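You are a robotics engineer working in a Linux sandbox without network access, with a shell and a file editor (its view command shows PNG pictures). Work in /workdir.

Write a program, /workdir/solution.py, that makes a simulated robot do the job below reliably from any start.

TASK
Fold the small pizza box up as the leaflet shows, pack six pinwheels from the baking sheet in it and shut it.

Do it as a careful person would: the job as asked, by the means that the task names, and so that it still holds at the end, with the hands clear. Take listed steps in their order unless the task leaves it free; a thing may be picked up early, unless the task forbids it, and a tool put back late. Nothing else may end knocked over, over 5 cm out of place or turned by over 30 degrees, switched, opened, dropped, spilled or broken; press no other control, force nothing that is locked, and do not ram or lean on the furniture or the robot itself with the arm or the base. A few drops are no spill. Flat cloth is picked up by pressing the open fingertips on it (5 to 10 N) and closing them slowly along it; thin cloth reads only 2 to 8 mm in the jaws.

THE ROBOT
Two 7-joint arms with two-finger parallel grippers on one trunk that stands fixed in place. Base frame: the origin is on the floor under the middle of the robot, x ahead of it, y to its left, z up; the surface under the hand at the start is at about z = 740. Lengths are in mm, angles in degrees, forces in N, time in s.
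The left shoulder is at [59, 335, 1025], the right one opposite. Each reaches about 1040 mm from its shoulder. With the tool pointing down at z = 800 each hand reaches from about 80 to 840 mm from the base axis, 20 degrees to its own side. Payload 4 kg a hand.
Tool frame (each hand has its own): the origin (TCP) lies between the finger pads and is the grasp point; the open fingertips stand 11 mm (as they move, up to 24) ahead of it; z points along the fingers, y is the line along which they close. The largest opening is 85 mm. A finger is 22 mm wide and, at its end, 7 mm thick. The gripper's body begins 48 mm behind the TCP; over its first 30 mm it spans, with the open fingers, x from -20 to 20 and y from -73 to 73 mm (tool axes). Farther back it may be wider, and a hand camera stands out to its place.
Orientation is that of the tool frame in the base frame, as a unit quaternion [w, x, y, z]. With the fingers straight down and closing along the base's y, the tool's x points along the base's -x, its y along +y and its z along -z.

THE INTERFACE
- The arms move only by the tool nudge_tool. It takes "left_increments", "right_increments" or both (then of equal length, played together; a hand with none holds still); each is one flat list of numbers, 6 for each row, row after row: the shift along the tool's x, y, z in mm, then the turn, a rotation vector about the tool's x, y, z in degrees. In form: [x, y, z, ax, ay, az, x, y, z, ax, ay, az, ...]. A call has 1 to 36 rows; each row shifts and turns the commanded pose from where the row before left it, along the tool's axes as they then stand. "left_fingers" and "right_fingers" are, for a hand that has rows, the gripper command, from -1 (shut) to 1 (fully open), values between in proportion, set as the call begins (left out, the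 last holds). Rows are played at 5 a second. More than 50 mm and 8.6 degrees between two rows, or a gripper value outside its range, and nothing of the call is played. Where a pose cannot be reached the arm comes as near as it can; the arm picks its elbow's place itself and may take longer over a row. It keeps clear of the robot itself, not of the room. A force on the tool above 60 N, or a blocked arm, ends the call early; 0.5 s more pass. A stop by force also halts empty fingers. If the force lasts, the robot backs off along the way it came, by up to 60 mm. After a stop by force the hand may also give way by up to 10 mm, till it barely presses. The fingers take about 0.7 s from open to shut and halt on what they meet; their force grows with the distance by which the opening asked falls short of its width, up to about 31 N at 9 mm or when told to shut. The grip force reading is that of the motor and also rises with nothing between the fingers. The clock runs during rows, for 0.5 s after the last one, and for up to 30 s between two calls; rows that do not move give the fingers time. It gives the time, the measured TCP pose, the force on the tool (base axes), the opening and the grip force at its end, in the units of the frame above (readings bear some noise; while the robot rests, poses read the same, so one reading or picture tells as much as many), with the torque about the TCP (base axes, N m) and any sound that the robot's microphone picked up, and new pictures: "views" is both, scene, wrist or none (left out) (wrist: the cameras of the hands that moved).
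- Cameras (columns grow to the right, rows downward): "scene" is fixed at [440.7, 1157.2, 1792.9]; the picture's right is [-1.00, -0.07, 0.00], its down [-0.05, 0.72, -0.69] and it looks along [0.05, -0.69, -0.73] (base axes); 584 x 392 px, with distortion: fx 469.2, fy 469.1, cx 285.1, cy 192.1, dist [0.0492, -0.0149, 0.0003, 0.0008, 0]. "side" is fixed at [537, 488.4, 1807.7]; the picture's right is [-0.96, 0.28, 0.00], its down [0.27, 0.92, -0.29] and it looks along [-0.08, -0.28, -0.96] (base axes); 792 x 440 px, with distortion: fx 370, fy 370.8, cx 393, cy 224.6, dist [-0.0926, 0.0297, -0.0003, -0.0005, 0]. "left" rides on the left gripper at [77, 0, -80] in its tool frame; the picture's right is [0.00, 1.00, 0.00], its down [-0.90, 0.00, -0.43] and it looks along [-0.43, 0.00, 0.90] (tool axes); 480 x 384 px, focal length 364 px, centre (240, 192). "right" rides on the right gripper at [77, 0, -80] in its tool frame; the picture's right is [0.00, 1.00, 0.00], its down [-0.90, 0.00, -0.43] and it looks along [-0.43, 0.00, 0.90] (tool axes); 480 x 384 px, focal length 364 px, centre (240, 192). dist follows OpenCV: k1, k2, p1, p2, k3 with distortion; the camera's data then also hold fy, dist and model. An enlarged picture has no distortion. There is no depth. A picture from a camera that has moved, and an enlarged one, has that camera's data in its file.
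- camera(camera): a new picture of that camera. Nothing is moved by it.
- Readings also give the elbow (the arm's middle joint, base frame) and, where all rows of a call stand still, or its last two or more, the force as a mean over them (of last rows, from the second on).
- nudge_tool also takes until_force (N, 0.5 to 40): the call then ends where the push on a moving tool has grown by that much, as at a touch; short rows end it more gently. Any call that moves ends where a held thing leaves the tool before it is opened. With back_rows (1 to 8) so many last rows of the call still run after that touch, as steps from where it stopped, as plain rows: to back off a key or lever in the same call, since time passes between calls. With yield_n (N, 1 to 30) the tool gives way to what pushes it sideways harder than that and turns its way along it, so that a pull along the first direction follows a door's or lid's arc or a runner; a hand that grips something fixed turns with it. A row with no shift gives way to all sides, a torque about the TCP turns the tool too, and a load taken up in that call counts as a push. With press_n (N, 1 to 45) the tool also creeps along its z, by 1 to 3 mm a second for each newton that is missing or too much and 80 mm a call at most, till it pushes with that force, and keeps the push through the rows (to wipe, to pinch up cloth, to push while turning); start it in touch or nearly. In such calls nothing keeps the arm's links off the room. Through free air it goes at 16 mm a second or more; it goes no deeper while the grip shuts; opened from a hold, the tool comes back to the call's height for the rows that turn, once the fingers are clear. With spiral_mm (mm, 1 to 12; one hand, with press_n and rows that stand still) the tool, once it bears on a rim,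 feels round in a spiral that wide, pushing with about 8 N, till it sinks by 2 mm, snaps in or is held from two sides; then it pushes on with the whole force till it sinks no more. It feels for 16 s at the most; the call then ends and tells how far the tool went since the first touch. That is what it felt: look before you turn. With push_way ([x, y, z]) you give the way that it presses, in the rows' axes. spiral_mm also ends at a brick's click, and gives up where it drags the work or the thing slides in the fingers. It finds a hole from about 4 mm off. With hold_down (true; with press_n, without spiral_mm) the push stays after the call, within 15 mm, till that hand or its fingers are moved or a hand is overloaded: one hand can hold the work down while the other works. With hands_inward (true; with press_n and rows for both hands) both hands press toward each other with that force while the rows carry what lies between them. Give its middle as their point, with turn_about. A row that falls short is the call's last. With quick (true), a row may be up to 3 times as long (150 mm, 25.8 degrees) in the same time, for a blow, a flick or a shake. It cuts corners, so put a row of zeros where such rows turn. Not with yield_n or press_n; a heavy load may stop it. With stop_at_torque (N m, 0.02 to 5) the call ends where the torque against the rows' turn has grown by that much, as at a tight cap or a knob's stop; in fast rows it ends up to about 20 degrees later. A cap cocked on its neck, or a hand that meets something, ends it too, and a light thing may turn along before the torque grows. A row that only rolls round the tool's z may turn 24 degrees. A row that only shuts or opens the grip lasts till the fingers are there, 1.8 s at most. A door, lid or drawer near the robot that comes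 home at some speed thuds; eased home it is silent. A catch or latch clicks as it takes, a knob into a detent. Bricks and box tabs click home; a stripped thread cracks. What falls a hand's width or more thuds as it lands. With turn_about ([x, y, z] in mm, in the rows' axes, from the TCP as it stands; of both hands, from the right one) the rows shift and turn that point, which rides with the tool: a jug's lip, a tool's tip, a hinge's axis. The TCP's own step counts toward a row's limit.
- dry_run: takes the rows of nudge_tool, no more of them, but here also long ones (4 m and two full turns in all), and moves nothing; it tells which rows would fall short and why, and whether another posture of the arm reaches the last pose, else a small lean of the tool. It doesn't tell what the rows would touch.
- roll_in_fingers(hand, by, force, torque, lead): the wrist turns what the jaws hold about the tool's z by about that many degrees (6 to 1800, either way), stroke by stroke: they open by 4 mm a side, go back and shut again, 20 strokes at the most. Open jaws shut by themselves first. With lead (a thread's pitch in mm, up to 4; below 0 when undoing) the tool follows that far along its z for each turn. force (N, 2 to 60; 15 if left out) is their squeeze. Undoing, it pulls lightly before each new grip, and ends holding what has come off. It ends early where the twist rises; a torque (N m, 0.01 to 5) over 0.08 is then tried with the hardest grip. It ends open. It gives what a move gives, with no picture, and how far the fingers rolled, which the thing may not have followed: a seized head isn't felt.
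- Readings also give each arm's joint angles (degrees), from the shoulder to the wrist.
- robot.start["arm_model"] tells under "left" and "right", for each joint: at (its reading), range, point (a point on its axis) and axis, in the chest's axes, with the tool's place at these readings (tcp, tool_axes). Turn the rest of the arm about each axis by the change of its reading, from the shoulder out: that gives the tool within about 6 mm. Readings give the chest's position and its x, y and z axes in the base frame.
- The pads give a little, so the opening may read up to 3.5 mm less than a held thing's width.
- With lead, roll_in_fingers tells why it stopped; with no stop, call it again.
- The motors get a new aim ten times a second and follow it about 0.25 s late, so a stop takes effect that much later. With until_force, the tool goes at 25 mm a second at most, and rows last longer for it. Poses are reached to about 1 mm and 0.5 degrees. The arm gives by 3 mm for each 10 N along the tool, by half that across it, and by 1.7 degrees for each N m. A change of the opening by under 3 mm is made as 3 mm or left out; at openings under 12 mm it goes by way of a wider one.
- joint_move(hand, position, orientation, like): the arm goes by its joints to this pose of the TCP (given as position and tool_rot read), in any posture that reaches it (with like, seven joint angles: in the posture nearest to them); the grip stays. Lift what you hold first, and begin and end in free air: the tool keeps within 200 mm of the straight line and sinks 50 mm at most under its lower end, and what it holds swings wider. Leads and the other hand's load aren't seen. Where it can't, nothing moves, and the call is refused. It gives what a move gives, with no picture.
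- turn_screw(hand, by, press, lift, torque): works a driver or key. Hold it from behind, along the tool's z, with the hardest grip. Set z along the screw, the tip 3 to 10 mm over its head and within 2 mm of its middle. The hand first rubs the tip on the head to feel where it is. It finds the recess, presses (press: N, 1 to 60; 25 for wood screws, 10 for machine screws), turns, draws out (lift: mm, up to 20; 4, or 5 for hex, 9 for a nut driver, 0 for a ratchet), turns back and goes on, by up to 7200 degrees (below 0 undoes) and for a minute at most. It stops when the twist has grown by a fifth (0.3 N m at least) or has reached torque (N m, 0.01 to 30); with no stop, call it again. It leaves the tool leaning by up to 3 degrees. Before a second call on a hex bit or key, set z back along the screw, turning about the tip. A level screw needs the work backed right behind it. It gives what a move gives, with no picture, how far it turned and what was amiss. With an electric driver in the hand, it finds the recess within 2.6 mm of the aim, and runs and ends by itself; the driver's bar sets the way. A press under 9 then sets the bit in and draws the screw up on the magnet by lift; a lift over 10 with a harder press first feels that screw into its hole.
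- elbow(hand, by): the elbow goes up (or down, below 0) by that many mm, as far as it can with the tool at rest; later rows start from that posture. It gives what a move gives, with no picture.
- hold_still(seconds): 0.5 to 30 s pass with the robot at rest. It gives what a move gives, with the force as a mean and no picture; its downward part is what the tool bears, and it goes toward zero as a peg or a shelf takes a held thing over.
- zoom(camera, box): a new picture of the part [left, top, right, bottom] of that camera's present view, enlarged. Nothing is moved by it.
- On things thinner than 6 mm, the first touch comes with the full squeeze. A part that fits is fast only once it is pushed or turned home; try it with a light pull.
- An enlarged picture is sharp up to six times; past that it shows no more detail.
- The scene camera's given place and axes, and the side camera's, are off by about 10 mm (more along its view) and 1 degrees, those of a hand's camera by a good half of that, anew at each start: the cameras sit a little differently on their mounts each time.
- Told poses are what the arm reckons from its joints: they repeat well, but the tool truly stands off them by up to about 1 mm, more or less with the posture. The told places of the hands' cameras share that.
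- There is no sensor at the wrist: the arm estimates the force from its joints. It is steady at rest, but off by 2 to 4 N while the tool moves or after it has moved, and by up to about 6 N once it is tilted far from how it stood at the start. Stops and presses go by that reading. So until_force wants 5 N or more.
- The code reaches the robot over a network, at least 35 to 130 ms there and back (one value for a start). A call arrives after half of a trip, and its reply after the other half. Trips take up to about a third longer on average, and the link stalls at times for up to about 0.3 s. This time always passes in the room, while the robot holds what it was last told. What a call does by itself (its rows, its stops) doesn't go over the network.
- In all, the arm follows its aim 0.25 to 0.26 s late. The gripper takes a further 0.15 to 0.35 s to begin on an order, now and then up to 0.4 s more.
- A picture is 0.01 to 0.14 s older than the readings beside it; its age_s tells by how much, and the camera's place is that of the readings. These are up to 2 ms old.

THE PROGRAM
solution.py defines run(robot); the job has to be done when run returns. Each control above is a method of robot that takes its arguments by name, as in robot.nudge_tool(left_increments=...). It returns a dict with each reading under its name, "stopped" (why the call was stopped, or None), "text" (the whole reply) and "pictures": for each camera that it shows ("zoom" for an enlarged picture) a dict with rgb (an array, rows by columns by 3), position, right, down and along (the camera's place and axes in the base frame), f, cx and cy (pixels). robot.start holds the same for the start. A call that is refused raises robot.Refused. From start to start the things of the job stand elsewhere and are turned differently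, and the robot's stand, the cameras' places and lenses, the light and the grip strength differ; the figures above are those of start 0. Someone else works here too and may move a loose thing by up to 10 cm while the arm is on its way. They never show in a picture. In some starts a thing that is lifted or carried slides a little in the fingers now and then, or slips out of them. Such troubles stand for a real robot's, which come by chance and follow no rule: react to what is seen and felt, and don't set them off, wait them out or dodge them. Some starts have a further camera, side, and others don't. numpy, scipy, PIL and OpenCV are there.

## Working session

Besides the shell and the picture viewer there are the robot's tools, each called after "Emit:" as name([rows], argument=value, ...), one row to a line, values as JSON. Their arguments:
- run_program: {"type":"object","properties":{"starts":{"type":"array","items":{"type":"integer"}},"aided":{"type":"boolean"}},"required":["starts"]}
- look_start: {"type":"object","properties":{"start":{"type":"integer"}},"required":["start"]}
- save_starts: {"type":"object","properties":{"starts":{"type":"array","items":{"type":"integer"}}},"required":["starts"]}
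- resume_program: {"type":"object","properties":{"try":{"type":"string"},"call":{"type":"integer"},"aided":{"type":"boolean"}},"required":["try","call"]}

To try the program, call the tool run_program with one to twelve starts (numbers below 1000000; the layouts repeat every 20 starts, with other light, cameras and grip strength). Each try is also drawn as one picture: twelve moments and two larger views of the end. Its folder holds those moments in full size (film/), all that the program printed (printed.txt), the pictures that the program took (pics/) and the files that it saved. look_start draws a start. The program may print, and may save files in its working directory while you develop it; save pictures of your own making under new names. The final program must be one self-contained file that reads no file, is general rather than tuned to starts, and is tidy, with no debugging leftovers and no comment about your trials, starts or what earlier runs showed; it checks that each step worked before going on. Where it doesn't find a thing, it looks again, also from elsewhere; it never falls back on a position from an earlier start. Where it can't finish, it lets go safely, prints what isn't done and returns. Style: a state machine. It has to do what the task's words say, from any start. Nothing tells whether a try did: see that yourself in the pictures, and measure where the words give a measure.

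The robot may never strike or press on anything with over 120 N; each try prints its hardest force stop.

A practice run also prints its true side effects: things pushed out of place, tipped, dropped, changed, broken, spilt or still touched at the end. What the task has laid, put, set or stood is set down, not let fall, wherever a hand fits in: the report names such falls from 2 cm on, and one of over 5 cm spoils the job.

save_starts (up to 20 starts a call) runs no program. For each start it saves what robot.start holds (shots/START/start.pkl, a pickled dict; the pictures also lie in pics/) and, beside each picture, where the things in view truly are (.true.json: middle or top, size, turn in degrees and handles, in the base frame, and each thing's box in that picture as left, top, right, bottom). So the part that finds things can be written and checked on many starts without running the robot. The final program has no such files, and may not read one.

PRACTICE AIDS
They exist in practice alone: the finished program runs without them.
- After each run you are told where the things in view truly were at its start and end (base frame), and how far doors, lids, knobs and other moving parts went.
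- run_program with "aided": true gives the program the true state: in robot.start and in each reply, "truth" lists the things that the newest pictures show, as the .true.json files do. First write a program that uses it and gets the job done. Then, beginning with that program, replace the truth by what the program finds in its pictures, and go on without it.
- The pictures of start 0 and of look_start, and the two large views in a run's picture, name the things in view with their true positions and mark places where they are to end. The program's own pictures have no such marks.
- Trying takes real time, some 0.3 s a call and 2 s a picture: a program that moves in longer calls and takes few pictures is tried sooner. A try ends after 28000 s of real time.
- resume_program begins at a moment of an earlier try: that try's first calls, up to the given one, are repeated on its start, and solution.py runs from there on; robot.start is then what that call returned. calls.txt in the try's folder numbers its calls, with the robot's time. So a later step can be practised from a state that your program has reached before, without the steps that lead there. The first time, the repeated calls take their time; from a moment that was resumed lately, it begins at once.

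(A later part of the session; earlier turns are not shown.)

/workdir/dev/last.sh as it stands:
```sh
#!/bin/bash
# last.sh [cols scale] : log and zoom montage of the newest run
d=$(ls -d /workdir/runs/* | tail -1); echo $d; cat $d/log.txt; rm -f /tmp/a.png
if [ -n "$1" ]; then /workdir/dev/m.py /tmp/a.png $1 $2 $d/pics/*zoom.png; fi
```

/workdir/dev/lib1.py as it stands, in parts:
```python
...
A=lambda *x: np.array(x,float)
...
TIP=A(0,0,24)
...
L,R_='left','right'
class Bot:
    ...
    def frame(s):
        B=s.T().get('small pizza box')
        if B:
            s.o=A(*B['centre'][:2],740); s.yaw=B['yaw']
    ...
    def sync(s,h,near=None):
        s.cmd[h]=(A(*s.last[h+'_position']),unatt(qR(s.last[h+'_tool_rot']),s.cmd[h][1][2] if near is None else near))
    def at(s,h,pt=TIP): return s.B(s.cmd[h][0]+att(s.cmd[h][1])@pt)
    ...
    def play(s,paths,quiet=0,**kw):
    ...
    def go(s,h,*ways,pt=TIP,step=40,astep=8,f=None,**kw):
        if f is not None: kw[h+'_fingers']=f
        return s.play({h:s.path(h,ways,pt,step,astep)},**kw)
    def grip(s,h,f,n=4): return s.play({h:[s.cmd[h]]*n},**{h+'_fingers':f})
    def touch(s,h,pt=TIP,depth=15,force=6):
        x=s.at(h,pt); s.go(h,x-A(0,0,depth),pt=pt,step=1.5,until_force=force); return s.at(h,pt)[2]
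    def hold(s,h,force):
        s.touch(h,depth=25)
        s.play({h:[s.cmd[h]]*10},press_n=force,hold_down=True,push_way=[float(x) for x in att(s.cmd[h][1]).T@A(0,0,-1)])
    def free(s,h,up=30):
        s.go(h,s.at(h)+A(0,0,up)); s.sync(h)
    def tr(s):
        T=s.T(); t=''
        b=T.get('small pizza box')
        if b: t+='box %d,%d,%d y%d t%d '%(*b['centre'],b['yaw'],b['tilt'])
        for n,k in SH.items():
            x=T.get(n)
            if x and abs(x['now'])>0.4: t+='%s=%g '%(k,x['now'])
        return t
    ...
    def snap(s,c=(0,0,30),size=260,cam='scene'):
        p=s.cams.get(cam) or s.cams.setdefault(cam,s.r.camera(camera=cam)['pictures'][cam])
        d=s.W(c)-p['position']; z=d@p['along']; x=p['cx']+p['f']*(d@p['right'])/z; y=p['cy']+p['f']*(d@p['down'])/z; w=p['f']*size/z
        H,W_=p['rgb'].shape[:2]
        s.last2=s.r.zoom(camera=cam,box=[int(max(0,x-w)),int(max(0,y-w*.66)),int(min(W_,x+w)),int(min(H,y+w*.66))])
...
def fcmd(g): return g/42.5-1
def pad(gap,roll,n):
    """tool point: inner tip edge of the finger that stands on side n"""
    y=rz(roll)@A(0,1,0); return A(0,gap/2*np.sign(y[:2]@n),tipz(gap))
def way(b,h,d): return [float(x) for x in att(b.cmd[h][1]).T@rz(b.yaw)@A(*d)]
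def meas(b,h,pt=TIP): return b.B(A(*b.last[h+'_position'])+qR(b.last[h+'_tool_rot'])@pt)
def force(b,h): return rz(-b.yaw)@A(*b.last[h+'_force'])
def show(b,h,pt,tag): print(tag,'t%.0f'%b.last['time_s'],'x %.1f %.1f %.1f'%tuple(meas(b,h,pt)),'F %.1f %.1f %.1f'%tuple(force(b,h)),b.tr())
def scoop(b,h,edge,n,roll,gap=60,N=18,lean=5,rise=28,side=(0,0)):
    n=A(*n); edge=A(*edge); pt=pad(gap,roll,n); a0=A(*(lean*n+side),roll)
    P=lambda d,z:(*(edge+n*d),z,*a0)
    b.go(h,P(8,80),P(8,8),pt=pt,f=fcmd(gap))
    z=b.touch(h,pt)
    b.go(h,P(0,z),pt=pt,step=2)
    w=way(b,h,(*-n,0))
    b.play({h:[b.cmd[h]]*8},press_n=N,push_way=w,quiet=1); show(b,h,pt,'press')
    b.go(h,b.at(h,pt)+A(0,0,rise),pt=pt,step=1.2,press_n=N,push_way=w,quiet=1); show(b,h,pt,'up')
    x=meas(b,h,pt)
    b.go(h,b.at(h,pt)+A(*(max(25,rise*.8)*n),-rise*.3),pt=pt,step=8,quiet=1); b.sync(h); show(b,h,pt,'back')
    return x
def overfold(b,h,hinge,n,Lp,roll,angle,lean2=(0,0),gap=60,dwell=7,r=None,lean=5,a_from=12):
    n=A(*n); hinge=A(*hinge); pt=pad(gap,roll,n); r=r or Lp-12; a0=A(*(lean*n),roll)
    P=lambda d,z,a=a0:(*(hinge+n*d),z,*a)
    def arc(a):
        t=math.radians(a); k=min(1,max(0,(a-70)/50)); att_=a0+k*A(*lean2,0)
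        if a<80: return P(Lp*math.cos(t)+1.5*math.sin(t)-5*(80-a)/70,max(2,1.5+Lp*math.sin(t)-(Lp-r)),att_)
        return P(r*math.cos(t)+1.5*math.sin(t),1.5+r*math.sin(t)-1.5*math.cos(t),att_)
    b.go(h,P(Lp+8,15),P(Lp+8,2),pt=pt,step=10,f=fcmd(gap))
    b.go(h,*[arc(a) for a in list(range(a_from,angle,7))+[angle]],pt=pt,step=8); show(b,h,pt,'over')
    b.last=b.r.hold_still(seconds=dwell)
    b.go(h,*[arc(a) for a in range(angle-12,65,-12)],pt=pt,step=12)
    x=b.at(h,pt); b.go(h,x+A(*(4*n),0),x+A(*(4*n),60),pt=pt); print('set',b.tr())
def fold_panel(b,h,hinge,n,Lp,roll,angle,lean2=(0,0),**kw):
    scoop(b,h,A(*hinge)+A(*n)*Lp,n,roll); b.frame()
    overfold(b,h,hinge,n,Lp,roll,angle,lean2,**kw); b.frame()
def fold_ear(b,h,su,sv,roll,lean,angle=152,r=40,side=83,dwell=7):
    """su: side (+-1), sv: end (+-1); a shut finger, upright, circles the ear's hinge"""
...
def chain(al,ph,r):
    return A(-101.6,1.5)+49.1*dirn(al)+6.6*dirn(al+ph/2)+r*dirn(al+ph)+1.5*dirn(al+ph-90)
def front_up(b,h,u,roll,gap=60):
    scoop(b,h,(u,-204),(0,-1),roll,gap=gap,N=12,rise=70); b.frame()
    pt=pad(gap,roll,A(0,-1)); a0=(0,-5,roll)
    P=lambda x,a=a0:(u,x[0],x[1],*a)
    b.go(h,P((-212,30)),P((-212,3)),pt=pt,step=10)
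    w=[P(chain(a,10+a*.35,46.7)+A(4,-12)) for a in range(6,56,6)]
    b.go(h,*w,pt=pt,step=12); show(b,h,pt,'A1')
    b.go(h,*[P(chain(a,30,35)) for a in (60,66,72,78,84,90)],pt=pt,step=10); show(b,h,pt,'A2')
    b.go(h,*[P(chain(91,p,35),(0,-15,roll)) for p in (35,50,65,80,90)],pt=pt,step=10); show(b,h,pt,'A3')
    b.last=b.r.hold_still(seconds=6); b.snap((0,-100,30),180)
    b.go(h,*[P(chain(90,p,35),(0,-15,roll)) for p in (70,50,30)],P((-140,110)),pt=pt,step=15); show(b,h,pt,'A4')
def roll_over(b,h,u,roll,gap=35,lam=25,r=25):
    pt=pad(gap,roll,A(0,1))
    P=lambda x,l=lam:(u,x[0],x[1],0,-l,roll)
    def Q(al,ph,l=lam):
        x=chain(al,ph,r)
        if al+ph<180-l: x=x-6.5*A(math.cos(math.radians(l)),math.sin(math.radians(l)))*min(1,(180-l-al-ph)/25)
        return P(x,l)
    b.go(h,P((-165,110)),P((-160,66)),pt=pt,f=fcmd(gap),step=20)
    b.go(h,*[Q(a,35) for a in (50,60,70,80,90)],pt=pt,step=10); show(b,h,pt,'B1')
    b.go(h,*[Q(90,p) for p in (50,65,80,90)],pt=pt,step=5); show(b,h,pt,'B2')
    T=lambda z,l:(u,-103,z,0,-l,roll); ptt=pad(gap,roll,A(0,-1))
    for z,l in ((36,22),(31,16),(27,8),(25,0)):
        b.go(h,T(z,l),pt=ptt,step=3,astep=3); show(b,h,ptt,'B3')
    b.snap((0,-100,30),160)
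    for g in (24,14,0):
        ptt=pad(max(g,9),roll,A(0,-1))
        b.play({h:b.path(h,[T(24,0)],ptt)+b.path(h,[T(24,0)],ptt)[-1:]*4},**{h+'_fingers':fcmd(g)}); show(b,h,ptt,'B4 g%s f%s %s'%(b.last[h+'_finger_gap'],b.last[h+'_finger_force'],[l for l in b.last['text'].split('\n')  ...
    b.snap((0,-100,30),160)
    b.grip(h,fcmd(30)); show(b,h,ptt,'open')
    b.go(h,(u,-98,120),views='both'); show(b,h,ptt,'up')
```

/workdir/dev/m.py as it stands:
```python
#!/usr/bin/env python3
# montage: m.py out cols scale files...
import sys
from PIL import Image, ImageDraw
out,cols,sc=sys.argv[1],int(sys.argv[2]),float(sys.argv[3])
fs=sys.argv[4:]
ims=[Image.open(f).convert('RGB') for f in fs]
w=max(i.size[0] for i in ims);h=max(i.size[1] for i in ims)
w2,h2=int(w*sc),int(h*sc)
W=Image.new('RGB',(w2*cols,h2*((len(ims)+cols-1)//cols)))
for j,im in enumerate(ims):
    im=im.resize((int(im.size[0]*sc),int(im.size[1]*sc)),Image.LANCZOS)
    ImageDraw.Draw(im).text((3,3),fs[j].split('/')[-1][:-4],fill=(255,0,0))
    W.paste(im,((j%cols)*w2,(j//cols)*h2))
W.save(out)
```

Emit:
resume_program(try="runs/018_start7", call=57, aided=true)

```text
start 7: the program ran to its end; ended at 204 s after 17 calls; force stops 0; side effects: pizzabox is still touched; picture: runs/019_start7/film.png
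truly, at the start (base frame, mm): small pizza box middle [453.0, 176.0, 741.0], turned 0.0 degrees; pinwheel middle [374.0, -187.0, 755.0], turned 144.0 degrees; small pizza box inside top [453.0, 178.0, 743.0], turned 0.0 degrees; pinwheel middle [408.0, -294.0, 755.0], turned 133.0 degrees; pinwheel middle [480.0, -151.0, 755.0], turned -162.0 degrees; pinwheel middle [444.0, -222.0, 755.0], turned -23.0 degrees; pinwheel middle [338.0, -259.0, 755.0], turned -109.0 degrees; pinwheel middle [410.0, -116.0, 755.0], turned -106.0 degrees; small pizza box right front ear middle [574.0, 48.0, 741.0], turned to -0.0 degrees (shut 90.0, open 0.0); small pizza box right side middle [575.0, 176.0, 741.0], turned to 0.0 degrees (shut 90.0, open 0.0); small pizza box front wall middle [453.0, 50.0, 741.0], turned to -0.0 degrees (shut 90.0, open 0.0); small pizza box wall top middle [452.0, 22.0, 741.0], turned to -0.0 degrees (shut 90.0, open 0.0); small pizza box inner wall middle [452.0, -5.0, 741.0], turned to 0.0 degrees (shut 90.0, open 0.0); pizza box leaflet middle [775.0, 113.0, 873.0], turned -94.0 degrees; baking sheet middle [409.0, -205.0, 744.0], turned 153.0 degrees; box of yellow cornmeal middle [835.0, -330.0, 825.0], turned -100.0 degrees
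truly, at the end (base frame, mm): small pizza box middle [461.0, 179.0, 741.0], turned 0.0 degrees; small pizza box inside top [461.0, 181.0, 743.0], turned 0.0 degrees; pinwheel middle [408.0, -294.0, 755.0], turned 133.0 degrees; pinwheel middle [480.0, -151.0, 755.0], turned -162.0 degrees; pinwheel middle [444.0, -222.0, 755.0], turned -23.0 degrees; pinwheel middle [338.0, -259.0, 755.0], turned -109.0 degrees; pinwheel middle [410.0, -116.0, 755.0], turned -106.0 degrees; small pizza box right side middle [562.0, 180.0, 766.0], turned to 79.4 degrees (shut 90.0, open 0.0); small pizza box inner wall middle [462.0, 69.0, 799.0], turned to 64.5 degrees (shut 90.0, open 0.0); small pizza box back wall middle [460.0, 305.0, 741.0], turned to 0.0 degrees (shut 90.0, open 0.0); small pizza box wall top middle [462.0, 48.0, 784.0], turned to 32.7 degrees (shut 90.0, open 0.0); small pizza box right back ear middle [562.0, 305.0, 765.0], turned to -1.4 degrees (shut 90.0, open 0.0); small pizza box front wall middle [462.0, 63.0, 761.0], turned to 53.4 degrees (shut 90.0, open 0.0); small pizza box left front ear middle [390.0, 79.0, 771.0], turned to 88.1 degrees (shut 90.0, open 0.0); small pizza box right front ear middle [534.0, 80.0, 771.0], turned to 86.7 degrees (shut 90.0, open 0.0); small pizza box left side middle [360.0, 178.0, 766.0], turned to 79.7 degrees (shut 90.0, open 0.0)
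truly, parts that move: small pizza box right front ear turns from 90 (shut) to 0 (open) degrees: -0 at the start, -0 to 116.6 on the way, 86.7 at the end; small pizza box right side turns from 90 (shut) to 0 (open) degrees: 0 at the start, 0 to 87.8 on the way, 79.4 at the end; small pizza box front wall turns from 90 (shut) to 0 (open) degrees: -0 at the start, -0 to 94.7 on the way, 53.4 at the end; small pizza box wall top turns from 90 (shut) to 0 (open) degrees: -0 at the start, -0 to 59.9 on the way, 32.7 at the end; small pizza box inner wall turns from 90 (shut) to 0 (open) degrees: 0 at the start, -1.4 to 120.7 on the way, 64.5 at the end; small pizza box back wall turns from 90 (shut) to 0 (open) degrees: 0 at the start, 0 to 0 on the way, 0 at the end; small pizza box right back ear turns from 90 (shut) to 0 (open) degrees: -1.4 at the start, -1.4 to -1.4 on the way, -1.4 at the end; small pizza box left side turns from 90 (shut) to 0 (open) degrees: 75.7 at the start, 75.7 to 87.8 on the way, 79.7 at the end
```

```bash
cd /workdir && dev/last.sh 3 0.6
```

```text
/workdir/runs/019_start7
B1 t185 x -0.2 -91.8 75.7 F -3.9 0.1 1.0 box 461,179,741 y0 t0 RS=79.3 LFE=90.5 RFE=90.6 RBE=-1.4 FW=87.1 WT=36.1 IW=1.7 
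B2 t188 x -0.1 -69.8 64.7 F -4.4 -3.6 11.7 box 461,179,741 y0 t0 RS=80.3 LFE=99.6 RFE=99.1 RBE=-1.4 FW=91.8 WT=43.5 IW=23.4 
STOP stopped in row 2 (right hand): the held thing left the tool; the commanded pose is now the measured one
B3 t189 x 0.2 -101.6 47.3 F -3.1 -1.7 5.1 box 461,179,741 y0 t0 RS=82 LFE=102.4 RFE=102.4 RBE=-1.4 FW=91.8 WT=55.1 IW=17.2 
SHORT right 12.5 [13.5, 54.7, -47.5, 88.7, 39.4, 41.7, 109.8] [-7.5, -6.9, 24.6] []
B3 t191 x 0.3 -100.7 43.3 F -7.5 -6.9 24.6 box 461,179,741 y0 t0 RS=82.4 LFE=101.1 RFE=101.1 RBE=-1.4 FW=91.6 WT=47.1 IW=44.3 
SHORT right 15.4 [20.3, 55.7, -44.4, 81.2, 39.0, 52.2, 108.6] [-8.0, -8.4, 28.0] []
B3 t193 x 0.3 -101.2 42.2 F -8.0 -8.4 28.0 box 461,179,741 y0 t0 RS=83 LFE=98.5 RFE=98.5 RBE=-1.4 FW=91.3 WT=36.6 IW=67.3 
B3 t195 x 0.5 -103.5 32.3 F -4.7 -5.9 14.4 box 461,179,741 y0 t0 RS=85.3 LFE=92.9 RFE=92.9 RBE=-1.4 FW=90.6 WT=48.3 IW=87.6 
B4 g27.5 f13.0 [] t196 x 0.5 -102.6 30.9 F -4.5 -3.9 15.8 box 461,179,741 y0 t0 LS=86.5 RS=86.5 LFE=91.7 RFE=91.7 LBE=-1.3 RBE=-1.4 FW=90.5 WT=54 IW=102.7 
B4 g15.5 f5.8 [] t199 x 0.8 -102.3 24.7 F -2.1 -2.0 3.9 box 461,179,741 y0 t0 LS=87.4 RS=87.4 LFE=89.7 RFE=89.7 LBE=-1.3 RBE=-1.4 FW=89.4 WT=56.9 IW=109.6 
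B4 g9.2 f28.3 [] t200 x 1.2 -102.9 23.7 F -1.7 1.7 3.4 box 461,179,741 y0 t0 LS=87.8 RS=87.8 LFE=90 RFE=90 LBE=-1.3 RBE=-1.4 FW=90.5 WT=58.7 IW=120.7 
open t202 x -0.2 -101.9 23.6 F -2.6 1.5 3.0 box 461,179,741 y0 t0 LS=87.5 RS=87.5 LFE=89.4 RFE=89.4 LBE=-1.3 RBE=-1.4 FW=88.5 WT=51.5 IW=104.1 
up t203 x 0.2 -102.3 117.8 F -1.3 0.2 -0.4 box 461,179,741 y0 t0 LS=79.7 RS=79.4 LFE=88.1 RFE=86.7 RBE=-1.4 FW=53.4 WT=32.7 IW=64.5 
```

View /tmp/a.png

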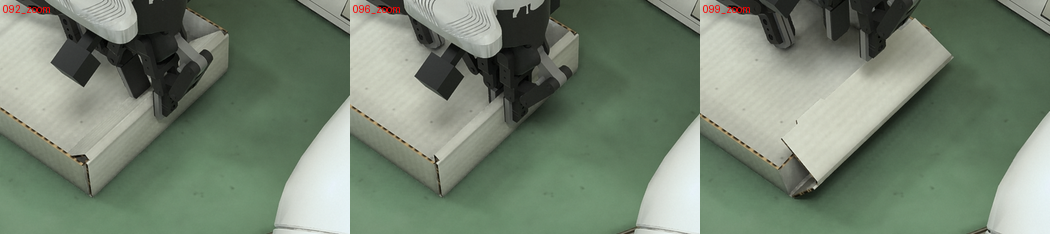

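```bash
cd /workdir && tail -n 8 runs/019_start7/calls.txt; cat dev/lib1.py > solution.py && cat >> solution.py <<'E'
def snd(b): return [l for l in b.last['text'].split('\n') if 'ound' in l or 'click' in l]
def run(robot):
    b=Bot(robot); h=R_; pt=TIP
    for i in range(7):
        b.go(h,b.at(h)+A(0,0,-2.5),step=1); show(b,h,pt,'dn g%s f%s %s'%(b.last[h+'_finger_gap'],b.last[h+'_finger_force'],snd(b)))
        if b.last['stopped']: break
    b.grip(h,fcmd(30)); show(b,h,pt,'open')
    b.go(h,(0,-98,120),views='both'); show(b,h,pt,'up')
    b.snap((0,-100,30),160)
E
```

```text
67 194.9 s zoom
68 196.5 s nudge_tool
69 198.6 s nudge_tool
70 200.3 s nudge_tool
71 200.4 s zoom
72 202.2 s nudge_tool
73 203.4 s nudge_tool
74 203.5 s zoom
```

Emit:
resume_program(try="runs/019_start7", call=70, aided=true)

```text
start 7: the program ran to its end; ended at 214 s after 11 calls; force stops 0; side effects: pizzabox is still touched; picture: runs/020_start7/film.png
truly, at the start (base frame, mm): small pizza box middle [453.0, 176.0, 741.0], turned 0.0 degrees; pinwheel middle [374.0, -187.0, 755.0], turned 144.0 degrees; small pizza box inside top [453.0, 178.0, 743.0], turned 0.0 degrees; pinwheel middle [408.0, -294.0, 755.0], turned 133.0 degrees; pinwheel middle [480.0, -151.0, 755.0], turned -162.0 degrees; pinwheel middle [444.0, -222.0, 755.0], turned -23.0 degrees; pinwheel middle [338.0, -259.0, 755.0], turned -109.0 degrees; pinwheel middle [410.0, -116.0, 755.0], turned -106.0 degrees; small pizza box right front ear middle [574.0, 48.0, 741.0], turned to -0.0 degrees (shut 90.0, open 0.0); small pizza box right side middle [575.0, 176.0, 741.0], turned to 0.0 degrees (shut 90.0, open 0.0); small pizza box front wall middle [453.0, 50.0, 741.0], turned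 to -0.0 degrees (shut 90.0, open 0.0); small pizza box wall top middle [452.0, 22.0, 741.0], turned to -0.0 degrees (shut 90.0, open 0.0); small pizza box inner wall middle [452.0, -5.0, 741.0], turned to 0.0 degrees (shut 90.0, open 0.0); pizza box leaflet middle [775.0, 113.0, 873.0], turned -94.0 degrees; baking sheet middle [409.0, -205.0, 744.0], turned 153.0 degrees; box of yellow cornmeal middle [835.0, -330.0, 825.0], turned -100.0 degrees
truly, at the end (base frame, mm): small pizza box middle [461.0, 179.0, 741.0], turned 0.0 degrees; small pizza box inside top [461.0, 181.0, 743.0], turned 0.0 degrees; pinwheel middle [408.0, -294.0, 755.0], turned 133.0 degrees; pinwheel middle [444.0, -222.0, 755.0], turned -23.0 degrees; pinwheel middle [338.0, -259.0, 755.0], turned -109.0 degrees; pinwheel middle [410.0, -116.0, 755.0], turned -106.0 degrees; small pizza box right side middle [562.0, 180.0, 766.0], turned to 79.4 degrees (shut 90.0, open 0.0); small pizza box inner wall middle [462.0, 70.0, 797.0], turned to 70.9 degrees (shut 90.0, open 0.0); small pizza box back wall middle [460.0, 305.0, 741.0], turned to 0.0 degrees (shut 90.0, open 0.0); small pizza box wall top middle [462.0, 48.0, 784.0], turned to 33.2 degrees (shut 90.0, open 0.0); small pizza box front wall middle [462.0, 63.0, 761.0], turned to 53.4 degrees (shut 90.0, open 0.0); small pizza box left front ear middle [390.0, 79.0, 771.0], turned to 87.9 degrees (shut 90.0, open 0.0); small pizza box right front ear middle [534.0, 80.0, 771.0], turned to 86.7 degrees (shut 90.0, open 0.0); small pizza box left side middle [360.0, 178.0, 766.0], turned to 79.7 degrees (shut 90.0, open 0.0); small pizza box left back ear middle [359.0, 304.0, 765.0], turned to -1.3 degrees (shut 90.0, open 0.0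); small pizza box lid middle [459.0, 426.0, 742.0], turned to -0.0 degrees (shut 90.0, open 0.0)
truly, parts that move: small pizza box right front ear turns from 90 (shut) to 0 (open) degrees: -0 at the start, -0 to 102.4 on the way, 86.7 at the end; small pizza box right side turns from 90 (shut) to 0 (open) degrees: 0 at the start, 0 to 87.9 on the way, 79.4 at the end; small pizza box front wall turns from 90 (shut) to 0 (open) degrees: -0 at the start, -0 to 91.8 on the way, 53.4 at the end; small pizza box wall top turns from 90 (shut) to 0 (open) degrees: -0 at the start, -0 to 59.9 on the way, 33.2 at the end; small pizza box inner wall turns from 90 (shut) to 0 (open) degrees: 0 at the start, 0 to 120.7 on the way, 70.9 at the end; small pizza box back wall turns from 90 (shut) to 0 (open) degrees: 0 at the start, 0 to 0 on the way, 0 at the end; small pizza box right back ear turns from 90 (shut) to 0 (open) degrees: -1.4 at the start, -1.4 to -1.4 on the way, -1.4 at the end; small pizza box left front ear turns from 90 (shut) to 0 (open) degrees: 88.7 at the start, 87.9 to 102.4 on the way, 87.9 at the end
```

```bash
cd /workdir && dev/last.sh 1 0.7
```

```text
/workdir/runs/020_start7
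dn g9.2 f28.6 [] t202 x 1.1 -98.1 23.6 F -2.9 0.3 7.3 box 461,179,741 y0 t0 LS=87.8 RS=87.8 LFE=90 RFE=90 LBE=-1.3 RBE=-1.4 FW=90.5 WT=58.8 IW=120.6 
dn g9.2 f28.8 [] t203 x 1.1 -98.1 23.6 F -3.7 -0.7 10.7 box 461,179,741 y0 t0 LS=87.8 RS=87.8 LFE=90 RFE=90 LBE=-1.3 RBE=-1.4 FW=90.5 WT=58.9 IW=120.5 
dn g9.2 f28.7 [] t204 x 1.1 -98.1 23.6 F -4.4 -1.8 14.2 box 461,179,741 y0 t0 LS=87.8 RS=87.8 LFE=90 RFE=90 LBE=-1.3 RBE=-1.4 FW=90.5 WT=59 IW=120.4 
dn g9.2 f28.4 [] t205 x 1.1 -98.1 23.6 F -5.4 -3.5 19.0 box 461,179,741 y0 t0 LS=87.9 RS=87.9 LFE=90 RFE=90 LBE=-1.3 RBE=-1.4 FW=90.5 WT=59.1 IW=120.3 
SHORT right 12.4 [25.8, 58.4, -40.6, 75.5, 39.7, 60.5, 108.0] [-6.3, -4.4, 22.3] []
dn g9.2 f28.5 [] t206 x 1.1 -98.1 23.6 F -6.3 -4.4 22.3 box 461,179,741 y0 t0 LS=87.9 RS=87.9 LFE=90 RFE=90 LBE=-1.3 RBE=-1.4 FW=90.5 WT=59.3 IW=120.1 
SHORT right 14.9 [25.8, 58.4, -40.6, 75.5, 39.7, 60.5, 108.0] [-7.5, -6.0, 27.4] []
dn g9.2 f29.1 [] t208 x 1.1 -98.1 23.6 F -7.5 -6.0 27.4 box 461,179,741 y0 t0 LS=87.9 RS=87.9 LFE=90 RFE=90 LBE=-1.3 RBE=-1.4 FW=90.5 WT=59.6 IW=119.9 
SHORT right 17.3 [25.8, 58.4, -40.6, 75.5, 39.8, 60.5, 108.0] [-8.4, -6.8, 30.9] []
dn g9.2 f28.4 [] t209 x 1.1 -98.1 23.5 F -8.4 -6.8 30.9 box 461,179,741 y0 t0 LS=87.9 RS=87.9 LFE=90 RFE=90 LBE=-1.3 RBE=-1.4 FW=90.5 WT=59.9 IW=119.6 
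SHORT right 18.3 [25.8, 58.2, -40.7, 75.7, 39.7, 60.3, 108.0] [-2.2, 0.9, 2.2] []
open t211 x 0.2 -97.1 24.5 F -2.2 0.9 2.2 box 461,179,741 y0 t0 LS=87.6 RS=87.6 LFE=89.4 RFE=89.4 LBE=-1.3 RBE=-1.4 FW=88.4 WT=49.2 IW=105.2 
up t213 x -0.7 -98.3 119.2 F -1.3 -0.4 -1.0 box 461,179,741 y0 t0 LS=79.7 RS=79.4 LFE=87.9 RFE=86.7 LBE=-1.3 FW=53.4 WT=33.2 IW=70.9 
```

```bash
cd /workdir
cat >> dev/lib1.py <<'E'
def snd(b): return [l for l in b.last['text'].split('\n') if 'ound' in l or 'click' in l]
E
cat dev/lib1.py > solution.py && cat >> solution.py <<'E'
def run(robot):
    b=Bot(robot)
    b.go(R_,(-40,-40,150,-10,-30,-20),(-40,-40,15),f=-1); b.hold(R_,40)
    b.go(L,(120,40,220,6,0,270),views='both'); b.frame()
    fold_panel(b,L,(96.5,-10),(1,0),49.6,270,157,lean2=(8,15),dwell=10)
    b.free(R_,60); b.go(R_,(-100,-150,180,0,0,-90),quiet=1)
    b.go(L,(30,20,150,10,30,270),(30,20,15),f=-1); b.hold(L,40); b.frame()
    fold_panel(b,R_,(-96.5,0),(-1,0),49.6,-90,157,lean2=(-8,-15),dwell=10); b.frame()
    fold_ear(b,R_,-1,-1,-90,(0,-5),angle=140,side=88); b.frame()
    fold_ear(b,R_,1,-1,-90,(0,-5),angle=140,side=88)
    b.go(R_,(0,-230,150,0,-5,0),views='both'); b.frame()
    front_up(b,R_,15,0); b.frame()
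    roll_over(b,R_,0,0)
    b.snap((0,-100,30),160)
E
```

```text
(no output)
```

Emit:
run_program(starts=[7], aided=true)

```text
start 7: the program ran to its end; ended at 204 s after 69 calls; force stops 0; side effects: pizzabox is still touched; picture: runs/021_start7/film.png
truly, at the start (base frame, mm): small pizza box middle [453.0, 176.0, 741.0], turned 0.0 degrees; pinwheel middle [374.0, -187.0, 755.0], turned 144.0 degrees; small pizza box inside top [453.0, 178.0, 743.0], turned 0.0 degrees; pinwheel middle [408.0, -294.0, 755.0], turned 133.0 degrees; pinwheel middle [480.0, -151.0, 755.0], turned -162.0 degrees; pinwheel middle [444.0, -222.0, 755.0], turned -23.0 degrees; pinwheel middle [338.0, -259.0, 755.0], turned -109.0 degrees; pinwheel middle [410.0, -116.0, 755.0], turned -106.0 degrees; small pizza box right front ear middle [574.0, 48.0, 741.0], turned to -0.0 degrees (shut 90.0, open 0.0); small pizza box right side middle [575.0, 176.0, 741.0], turned to 0.0 degrees (shut 90.0, open 0.0); small pizza box front wall middle [453.0, 50.0, 741.0], turned to -0.0 degrees (shut 90.0, open 0.0); small pizza box wall top middle [452.0, 22.0, 741.0], turned to -0.0 degrees (shut 90.0, open 0.0); small pizza box inner wall middle [452.0, -5.0, 741.0], turned to 0.0 degrees (shut 90.0, open 0.0); pizza box leaflet middle [775.0, 113.0, 873.0], turned -94.0 degrees; baking sheet middle [409.0, -205.0, 744.0], turned 153.0 degrees; box of yellow cornmeal middle [835.0, -330.0, 825.0], turned -100.0 degrees
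truly, at the end (base frame, mm): small pizza box middle [458.0, 179.0, 741.0], turned 0.0 degrees; pinwheel middle [374.0, -187.0, 755.0], turned 144.0 degrees; small pizza box inside top [458.0, 181.0, 743.0], turned 0.0 degrees; pinwheel middle [408.0, -294.0, 755.0], turned 133.0 degrees; pinwheel middle [480.0, -151.0, 755.0], turned -162.0 degrees; pinwheel middle [444.0, -222.0, 755.0], turned -23.0 degrees; pinwheel middle [338.0, -259.0, 755.0], turned -109.0 degrees; pinwheel middle [410.0, -116.0, 755.0], turned -106.0 degrees; small pizza box right side middle [557.0, 178.0, 766.0], turned to 82.7 degrees (shut 90.0, open 0.0); small pizza box back wall middle [459.0, 305.0, 742.0], turned to 0.0 degrees (shut 90.0, open 0.0); small pizza box right back ear middle [562.0, 303.0, 765.0], turned to -9.0 degrees (shut 90.0, open 0.0); small pizza box right front ear middle [528.0, 76.0, 770.0], turned to 81.3 degrees (shut 90.0, open 0.0); small pizza box front wall middle [457.0, 53.0, 742.0], turned to 0.0 degrees (shut 90.0, open 0.0); small pizza box wall top middle [456.0, 25.0, 742.0], turned to 9.0 degrees (shut 90.0, open 0.0); small pizza box inner wall middle [456.0, -2.0, 746.0], turned to -1.1 degrees (shut 90.0, open 0.0); small pizza box left side middle [336.0, 180.0, 742.0], turned to 0.0 degrees (shut 90.0, open 0.0)
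truly, parts that move: small pizza box right front ear turns from 90 (shut) to 0 (open) degrees: -0 at the start, -22.6 to 138.1 on the way, 81.3 at the end; small pizza box right side turns from 90 (shut) to 0 (open) degrees: 0 at the start, 0 to 144.3 on the way, 82.7 at the end; small pizza box front wall turns from 90 (shut) to 0 (open) degrees: -0 at the start, -0 to 10.4 on the way, 0 at the end; small pizza box wall top turns from 90 (shut) to 0 (open) degrees: -0 at the start, -0 to 17.9 on the way, 9 at the end; small pizza box inner wall turns from 90 (shut) to 0 (open) degrees: 0 at the start, -1.4 to 14.3 on the way, -1.1 at the end; small pizza box left side turns from 90 (shut) to 0 (open) degrees: 0 at the start, 0 to 0 on the way, 0 at the end; small pizza box left front ear turns from 90 (shut) to 0 (open) degrees: -0 at the start, -0 to -0 on the way, 0 at the end; small pizza box back wall turns from 90 (shut) to 0 (open) degrees: -0 at the start, -0 to -0 on the way, 0 at the end
```

```bash
cd /workdir && dev/last.sh 2 0.6
```

```text
/workdir/runs/021_start7
press t26 x 142.0 -7.6 4.7 F 17.4 0.8 -2.1 box 454,179,741 y0 t0 RS=5.5 
up t31 x 126.4 -7.4 35.6 F 13.6 1.8 2.7 box 454,180,741 y0 t0 RS=47.3 
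back t32 x 141.9 -9.1 20.5 F -0.7 0.3 -2.0 box 454,180,741 y0 t0 RS=18.8 
SHORT left 10.8 [19.1, 45.9, 17.4, 94.4, -34.7, 57.0, -72.0] [5.5, -2.6, 13.0] []
over t39 x 69.4 -11.1 27.1 F 5.5 -2.6 13.0 box 454,180,741 y0 t0 RS=139.9 RFE=-9.3 RBE=-9.3 
set box 454,180,741 y0 t0 RS=85.5 RFE=-9.1 RBE=-9.1 
SHORT right 25.4 [30.5, 43.6, -21.3, 110.5, 50.8, -0.5, 66.7] [-2.9, 0.6, -0.7] []
press t74 x -117.8 1.3 2.9 F -4.4 1.7 7.2 box 456,179,741 y0 t0 RS=85.4 RFE=-9.1 RBE=-9.1 
up t79 x -36.3 0.8 29.3 F -1.1 -0.2 0.0 box 456,179,741 y0 t0 RS=85.4 RFE=-9.1 RBE=-9.1 
back t81 x -61.3 0.5 20.1 F -0.6 -1.4 1.2 box 456,179,741 y0 t0 RS=85.4 RBE=-9.1 
over t90 x -62.0 0.3 17.9 F -2.0 1.0 0.8 box 456,179,741 y0 t0 RS=85.4 RBE=-9.1 
set box 456,179,741 y0 t0 RS=85.4 RFE=-9.1 RBE=-9.1 
ear over r e 0.3 0.7 -0.0 F -0.5 -0.1 1.3 g 0.0 | box 456,179,741 y0 t0 RS=85.4 RBE=-9.1 
set box 457,179,741 y0 t0 RS=85.4 RBE=-9.1 
ear over r e -0.5 0.0 -0.8 F -2.5 -1.1 -0.6 g 0.0 | box 457,179,741 y0 t0 RS=83.7 RFE=137.7 RBE=-9.1 
set box 457,179,741 y0 t0 RS=82.7 RFE=81.3 RBE=-9.1 
press t148 x 15.1 -202.9 0.1 F -3.1 -11.0 4.1 box 457,179,741 y0 t0 RS=82.7 RFE=81.3 RBE=-9.1 
up t162 x 14.4 -112.1 70.8 F -1.6 0.7 1.2 box 457,179,741 y0 t0 RS=82.7 RFE=81.3 RBE=-9.1 WT=8.7 IW=-1.4 
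back t164 x 14.3 -167.9 50.1 F -2.1 0.0 0.3 box 457,179,741 y0 t0 RS=82.7 RFE=81.3 RBE=-9.1 WT=8.7 IW=-1.4 
A1 t170 x 15.1 -136.0 81.9 F -1.7 0.3 0.5 box 457,179,741 y0 t0 RS=82.7 RFE=81.3 RBE=-9.1 WT=9 IW=-1.1 
A2 t173 x 15.5 -83.7 88.9 F -1.7 0.7 -0.2 box 457,179,741 y0 t0 RS=82.7 RFE=81.3 RBE=-9.1 WT=9 IW=-1.1 
A3 t174 x 15.4 -61.4 56.8 F -0.6 -1.4 -1.1 box 457,179,741 y0 t0 RS=82.7 RFE=81.3 RBE=-9.1 WT=9 IW=-1.1 
A4 t183 x 15.3 -140.7 111.3 F -0.4 1.1 0.8 box 457,179,741 y0 t0 RS=82.7 RFE=81.3 RBE=-9.1 WT=9 IW=-1.1 
B1 t188 x 0.5 -93.0 76.5 F -0.4 -0.6 0.7 box 457,179,741 y0 t0 RS=82.7 RFE=81.3 RBE=-9.1 WT=9 IW=-1.1 
B2 t190 x 0.1 -72.4 57.6 F -0.8 0.5 0.2 box 457,179,741 y0 t0 RS=82.7 RFE=81.3 RBE=-9.1 WT=9 IW=-1.1 
B3 t191 x 0.8 -103.0 36.9 F -2.1 1.3 -0.3 box 458,179,741 y0 t0 RS=82.7 RFE=81.3 RBE=-9 WT=9 IW=-1.1 
B3 t193 x -0.3 -102.9 32.1 F -0.5 1.3 -0.7 box 458,179,741 y0 t0 RS=82.7 RFE=81.3 RBE=-9 WT=9 IW=-1.1 
B3 t194 x 0.5 -103.6 27.2 F -1.9 1.0 -0.1 box 458,179,741 y0 t0 RS=82.7 RFE=81.3 RBE=-9 WT=9 IW=-1.1 
B3 t195 x 0.6 -102.8 25.4 F 0.3 -1.0 0.3 box 458,179,741 y0 t0 RS=82.7 RFE=81.3 RBE=-9 WT=9 IW=-1.1 
B4 g23.9 f0.0 [] t197 x -0.1 -102.8 25.4 F -1.7 0.7 0.0 box 458,179,741 y0 t0 RS=82.7 RFE=81.3 RBE=-9 WT=9 IW=-1.1 
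B4 g14.1 f0.0 [] t198 x 0.4 -102.9 25.0 F -2.2 0.3 -0.3 box 458,179,741 y0 t0 RS=82.7 RFE=81.3 RBE=-9 WT=9 IW=-1.1 
B4 g0.0 f27.7 [] t200 x 0.5 -103.0 24.7 F -1.4 1.6 0.4 box 458,179,741 y0 t0 RS=82.7 RFE=81.3 RBE=-9 WT=9 IW=-1.1 
open t202 x 0.3 -103.3 25.0 F -1.4 0.6 -0.1 box 458,179,741 y0 t0 RS=82.7 RFE=81.3 RBE=-9 WT=9 IW=-1.1 
up t204 x -0.1 -102.5 119.6 F -1.9 0.5 0.0 box 458,179,741 y0 t0 RS=82.7 RFE=81.3 RBE=-9 WT=9 IW=-1.1 
```

```bash
cd /workdir
cat dev/lib1.py > solution.py && cat >> solution.py <<'E'
def run(robot):
    b=Bot(robot); h=R_; pt=TIP
    b.go(h,b.at(h)+A(0,-2,10),step=2); show(b,h,pt,'up g%s f%s'%(b.last[h+'_finger_gap'],b.last[h+'_finger_force']))
    b.grip(h,fcmd(7)); show(b,h,pt,'grip g%s f%s'%(b.last[h+'_finger_gap'],b.last[h+'_finger_force']))
    for i in range(9):
        b.go(h,b.at(h)+A(0,0,-4),step=1.5,quiet=1); show(b,h,pt,'dn g%s f%s %s'%(b.last[h+'_finger_gap'],b.last[h+'_finger_force'],snd(b)))
        if b.last['stopped'] or b.last[h+'_force'][2]>50 or meas(b,h)[2]<10: break
    b.grip(h,fcmd(30)); b.sync(h); show(b,h,pt,'open')
    b.go(h,(0,-98,120),views='both'); show(b,h,pt,'up')
    b.snap((0,-100,30),160)
E
```

```text
(no output)
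```

Emit:
resume_program(try="runs/019_start7", call=69, aided=true)

```text
start 7: the program ran to its end; ended at 218 s after 15 calls; force stops 0; side effects: pizzabox is still touched; picture: runs/022_start7/film.png
truly, at the start (base frame, mm): small pizza box middle [453.0, 176.0, 741.0], turned 0.0 degrees; pinwheel middle [374.0, -187.0, 755.0], turned 144.0 degrees; small pizza box inside top [453.0, 178.0, 743.0], turned 0.0 degrees; pinwheel middle [408.0, -294.0, 755.0], turned 133.0 degrees; pinwheel middle [480.0, -151.0, 755.0], turned -162.0 degrees; pinwheel middle [444.0, -222.0, 755.0], turned -23.0 degrees; pinwheel middle [338.0, -259.0, 755.0], turned -109.0 degrees; pinwheel middle [410.0, -116.0, 755.0], turned -106.0 degrees; small pizza box right front ear middle [574.0, 48.0, 741.0], turned to -0.0 degrees (shut 90.0, open 0.0); small pizza box right side middle [575.0, 176.0, 741.0], turned to 0.0 degrees (shut 90.0, open 0.0); small pizza box front wall middle [453.0, 50.0, 741.0], turned to -0.0 degrees (shut 90.0, open 0.0); small pizza box wall top middle [452.0, 22.0, 741.0], turned to -0.0 degrees (shut 90.0, open 0.0); small pizza box inner wall middle [452.0, -5.0, 741.0], turned to 0.0 degrees (shut 90.0, open 0.0); pizza box leaflet middle [775.0, 113.0, 873.0], turned -94.0 degrees; baking sheet middle [409.0, -205.0, 744.0], turned 153.0 degrees; box of yellow cornmeal middle [835.0, -330.0, 825.0], turned -100.0 degrees
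truly, at the end (base frame, mm): small pizza box middle [461.0, 179.0, 741.0], turned 0.0 degrees; small pizza box inside top [461.0, 181.0, 743.0], turned 0.0 degrees; pinwheel middle [408.0, -294.0, 755.0], turned 133.0 degrees; pinwheel middle [444.0, -222.0, 755.0], turned -23.0 degrees; pinwheel middle [338.0, -259.0, 755.0], turned -109.0 degrees; pinwheel middle [410.0, -116.0, 755.0], turned -106.0 degrees; small pizza box inner wall middle [462.0, 70.0, 797.0], turned to 69.8 degrees (shut 90.0, open 0.0); small pizza box right side middle [562.0, 180.0, 766.0], turned to 79.4 degrees (shut 90.0, open 0.0); small pizza box wall top middle [462.0, 48.0, 784.0], turned to 34.2 degrees (shut 90.0, open 0.0); small pizza box back wall middle [460.0, 305.0, 741.0], turned to 0.0 degrees (shut 90.0, open 0.0); small pizza box front wall middle [462.0, 63.0, 761.0], turned to 53.4 degrees (shut 90.0, open 0.0); small pizza box left front ear middle [390.0, 79.0, 771.0], turned to 88.3 degrees (shut 90.0, open 0.0); small pizza box right front ear middle [534.0, 80.0, 771.0], turned to 86.7 degrees (shut 90.0, open 0.0); small pizza box left side middle [360.0, 178.0, 766.0], turned to 79.7 degrees (shut 90.0, open 0.0); small pizza box left back ear middle [359.0, 304.0, 765.0], turned to -1.3 degrees (shut 90.0, open 0.0); small pizza box lid middle [459.0, 426.0, 742.0], turned to -0.0 degrees (shut 90.0, open 0.0)
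truly, parts that move: small pizza box right front ear turns from 90 (shut) to 0 (open) degrees: -0 at the start, -0 to 102.4 on the way, 86.7 at the end; small pizza box right side turns from 90 (shut) to 0 (open) degrees: 0 at the start, 0 to 88 on the way, 79.4 at the end; small pizza box front wall turns from 90 (shut) to 0 (open) degrees: -0 at the start, -0 to 91.8 on the way, 53.4 at the end; small pizza box wall top turns from 90 (shut) to 0 (open) degrees: -0 at the start, -0 to 60.8 on the way, 34.2 at the end; small pizza box inner wall turns from 90 (shut) to 0 (open) degrees: 0 at the start, 0 to 121.3 on the way, 69.8 at the end; small pizza box back wall turns from 90 (shut) to 0 (open) degrees: 0 at the start, 0 to 0 on the way, 0 at the end; small pizza box right back ear turns from 90 (shut) to 0 (open) degrees: -1.4 at the start, -1.4 to -1.4 on the way, -1.4 at the end; small pizza box left front ear turns from 90 (shut) to 0 (open) degrees: 88.7 at the start, 88.3 to 102.4 on the way, 88.3 at the end
```

```bash
cd /workdir && dev/last.sh 1 0.7 | sed 's/LBE=[-0-9.]* //; s/RBE=[-0-9.]* //; s/box 4[0-9,]* y0 t0//'
```

```text
/workdir/runs/022_start7
STOP stopped in row 6 (right hand): the held thing left the tool; the commanded pose is now the measured one
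up g14.7 f3.3 t201 x -0.5 -96.1 31.0 F -1.1 0.7 -3.0  LS=87.5 RS=87.5 LFE=89.5 RFE=89.5 FW=89.3 WT=54 IW=110.3 
grip g9.2 f20.3 t203 x -0.3 -98.3 31.1 F -0.9 -1.9 2.6  LS=87.7 RS=87.7 LFE=90 RFE=90 FW=90.6 WT=57.5 IW=121.3 
dn g9.2 f19.4 [] t204 x -0.3 -98.3 31.0 F -3.3 -4.2 8.0  LS=87.8 RS=87.8 LFE=90 RFE=90 FW=90.6 WT=58.4 IW=120.8 
dn g9.2 f19.1 [] t205 x -0.3 -98.3 30.9 F -4.7 -6.3 14.6  LS=87.8 RS=87.8 LFE=90 RFE=90 FW=90.5 WT=59.1 IW=120.3 
dn g9.2 f19.2 [] t206 x -0.3 -98.3 30.9 F -6.3 -8.4 21.2  LS=87.9 RS=87.9 LFE=90 RFE=90 FW=90.5 WT=59.7 IW=119.7 
dn g9.2 f19.7 [] t208 x -0.4 -98.1 30.3 F -8.3 -10.0 26.7  LS=87.9 RS=87.9 LFE=90 RFE=90 FW=90.5 WT=60.1 IW=119.3 
dn g9.2 f19.9 [] t209 x 0.4 -98.3 27.7 F -6.5 -10.2 27.6  LS=87.9 RS=87.9 LFE=90 RFE=90 FW=90.5 WT=60.3 IW=119.1 
dn g9.2 f19.9 [] t210 x 1.0 -98.1 24.1 F -5.6 -10.0 28.2  LS=87.9 RS=87.9 LFE=90 RFE=90 FW=90.5 WT=60.5 IW=119 
dn g9.2 f20.2 [] t211 x 1.6 -98.1 20.7 F -5.5 -9.1 28.1  LS=87.9 RS=87.9 LFE=90 RFE=90 FW=90.5 WT=60.6 IW=118.9 
dn g9.2 f20.9 [] t212 x 2.4 -98.1 16.6 F -6.6 -10.5 29.0  LS=88 RS=88 LFE=90 RFE=90 FW=90.5 WT=60.7 IW=118.8 
dn g9.2 f20.5 [] t214 x 2.9 -97.9 13.1 F -5.3 -8.5 30.3  LS=88 RS=88 LFE=90 RFE=90 FW=90.5 WT=60.8 IW=118.7 
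SHORT right 18.5 [26.4, 58.9, -39.7, 76.2, 40.7, 59.0, 107.1] [-3.4, 2.7, 2.1] []
open t216 x 2.4 -97.5 13.3 F -3.4 2.7 2.1  LS=87.5 RS=87.5 LFE=89.5 RFE=89.5 FW=89.2 WT=52.1 IW=110.4 
SHORT right 17.1 [25.3, 52.3, -43.3, 72.0, 35.8, 69.2, 110.6] [-0.4, 2.0, 1.3] []
up t218 x -2.3 -97.3 103.0 F -0.4 2.0 1.3  LS=79.7 RS=79.4 LFE=88.3 RFE=86.7 FW=53.4 WT=34.2 IW=69.8 
```

```bash
cd /workdir
python3 - <<'E'
s=open('/workdir/dev/lib1.py').read()
i=s.index('def scoop'); j=s.index('def overfold')
s=s[:i]+'''def scoop(b,h,edge,n,roll,gap=60,N=16,lean=5,rise=28,side=(0,0),back=None):
    n=A(*n); edge=A(*edge); pt=pad(gap,roll,n); a0=A(*(lean*n+side),roll)
    P=lambda d,z:(*(edge+n*d),z,*a0)
    for k in range(4):
        b.go(h,P(8,60),P(8,8),pt=pt,f=fcmd(gap))
        z=b.touch(h,pt)
        b.go(h,P(2,z-1.5),pt=pt,step=2)
        w=way(b,h,(*-n*.97,-.25))
        b.play({h:[b.cmd[h]]*6},press_n=9,push_way=w,quiet=1)
        b.play({h:[b.cmd[h]]*6},press_n=N,push_way=w,quiet=1); show(b,h,pt,'press z0=%.1f'%z)
        ok=(meas(b,h,pt)[:2]-edge)@n>-12 and force(b,h)[:2]@n>N-6
        if ok:
            w=way(b,h,(*-n,0))
            b.go(h,b.at(h,pt)+A(0,0,rise+3),pt=pt,step=1.2,press_n=N,push_way=w,quiet=1); show(b,h,pt,'up')
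            ok=force(b,h)[:2]@n>5
        x=meas(b,h,pt); d=(x[:2]-edge)@n
        b.go(h,b.at(h,pt)+A(*((8-d)*n),0 if ok else 10),pt=pt,step=8,quiet=1); b.sync(h); show(b,h,pt,'back')
        if ok: return x
        b.frame()
    raise RuntimeError('scoop')
'''+s[j:]
i=s.index('def front_up'); j=s.index('def roll_over')
s=s[:i]+'''def front_up(b,h,u,roll,gap=60):
    scoop(b,h,(u,-204),(0,-1),roll,gap=gap,N=15,rise=42); b.frame()
    pt=pad(gap,roll,A(0,-1)); a0=(0,-5,roll)
    P=lambda x,a=a0:(u,x[0],x[1],*a)
    b.go(h,P((-212,30)),P((-212,1)),P((-200,1)),pt=pt,step=5); show(b,h,pt,'A0')
    w=[P(chain(a,min(30,10+a),46.7)+A(5,-min(12,a))) for a in range(3,56,4)]
    b.go(h,*w,pt=pt,step=12); show(b,h,pt,'A1')
    b.go(h,*[P(chain(a,30,35)) for a in (60,66,72,78,84,90)],pt=pt,step=10); show(b,h,pt,'A2')
    a1=(0,-15,roll)
    b.go(h,*[P(chain(91,p,35),a1) for p in (35,50,65)],pt=pt,step=10); show(b,h,pt,'A3')
    for al,ph in ((80,78),(70,92),(60,105),(50,118),(45,128)):
        b.go(h,P(chain(al,ph,35),a1),pt=pt,step=4); show(b,h,pt,'C')
    b.last=b.r.hold_still(seconds=6); show(b,h,pt,'C'); b.snap((0,-100,30),180)
    b.go(h,b.at(h,pt)+A(0,-15,25),P((-140,110)),pt=pt,step=15); show(b,h,pt,'A4')
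'''+s[j:]
s=s.replace("if x and abs(x['now'])>0.4:","if x and abs(x['now'])>1.6:")
open('/workdir/dev/lib1.py','w').write(s)
E
cat dev/lib1.py > solution.py && cat >> solution.py <<'E'
def run(robot):
    b=Bot(robot)
    b.go(R_,(0,-230,150,0,-5,0),views='both'); b.frame()
    front_up(b,R_,15,0); b.frame()
    roll_over(b,R_,0,0)
    b.snap((0,-100,30),160)
E
```

```text
(no output)
```

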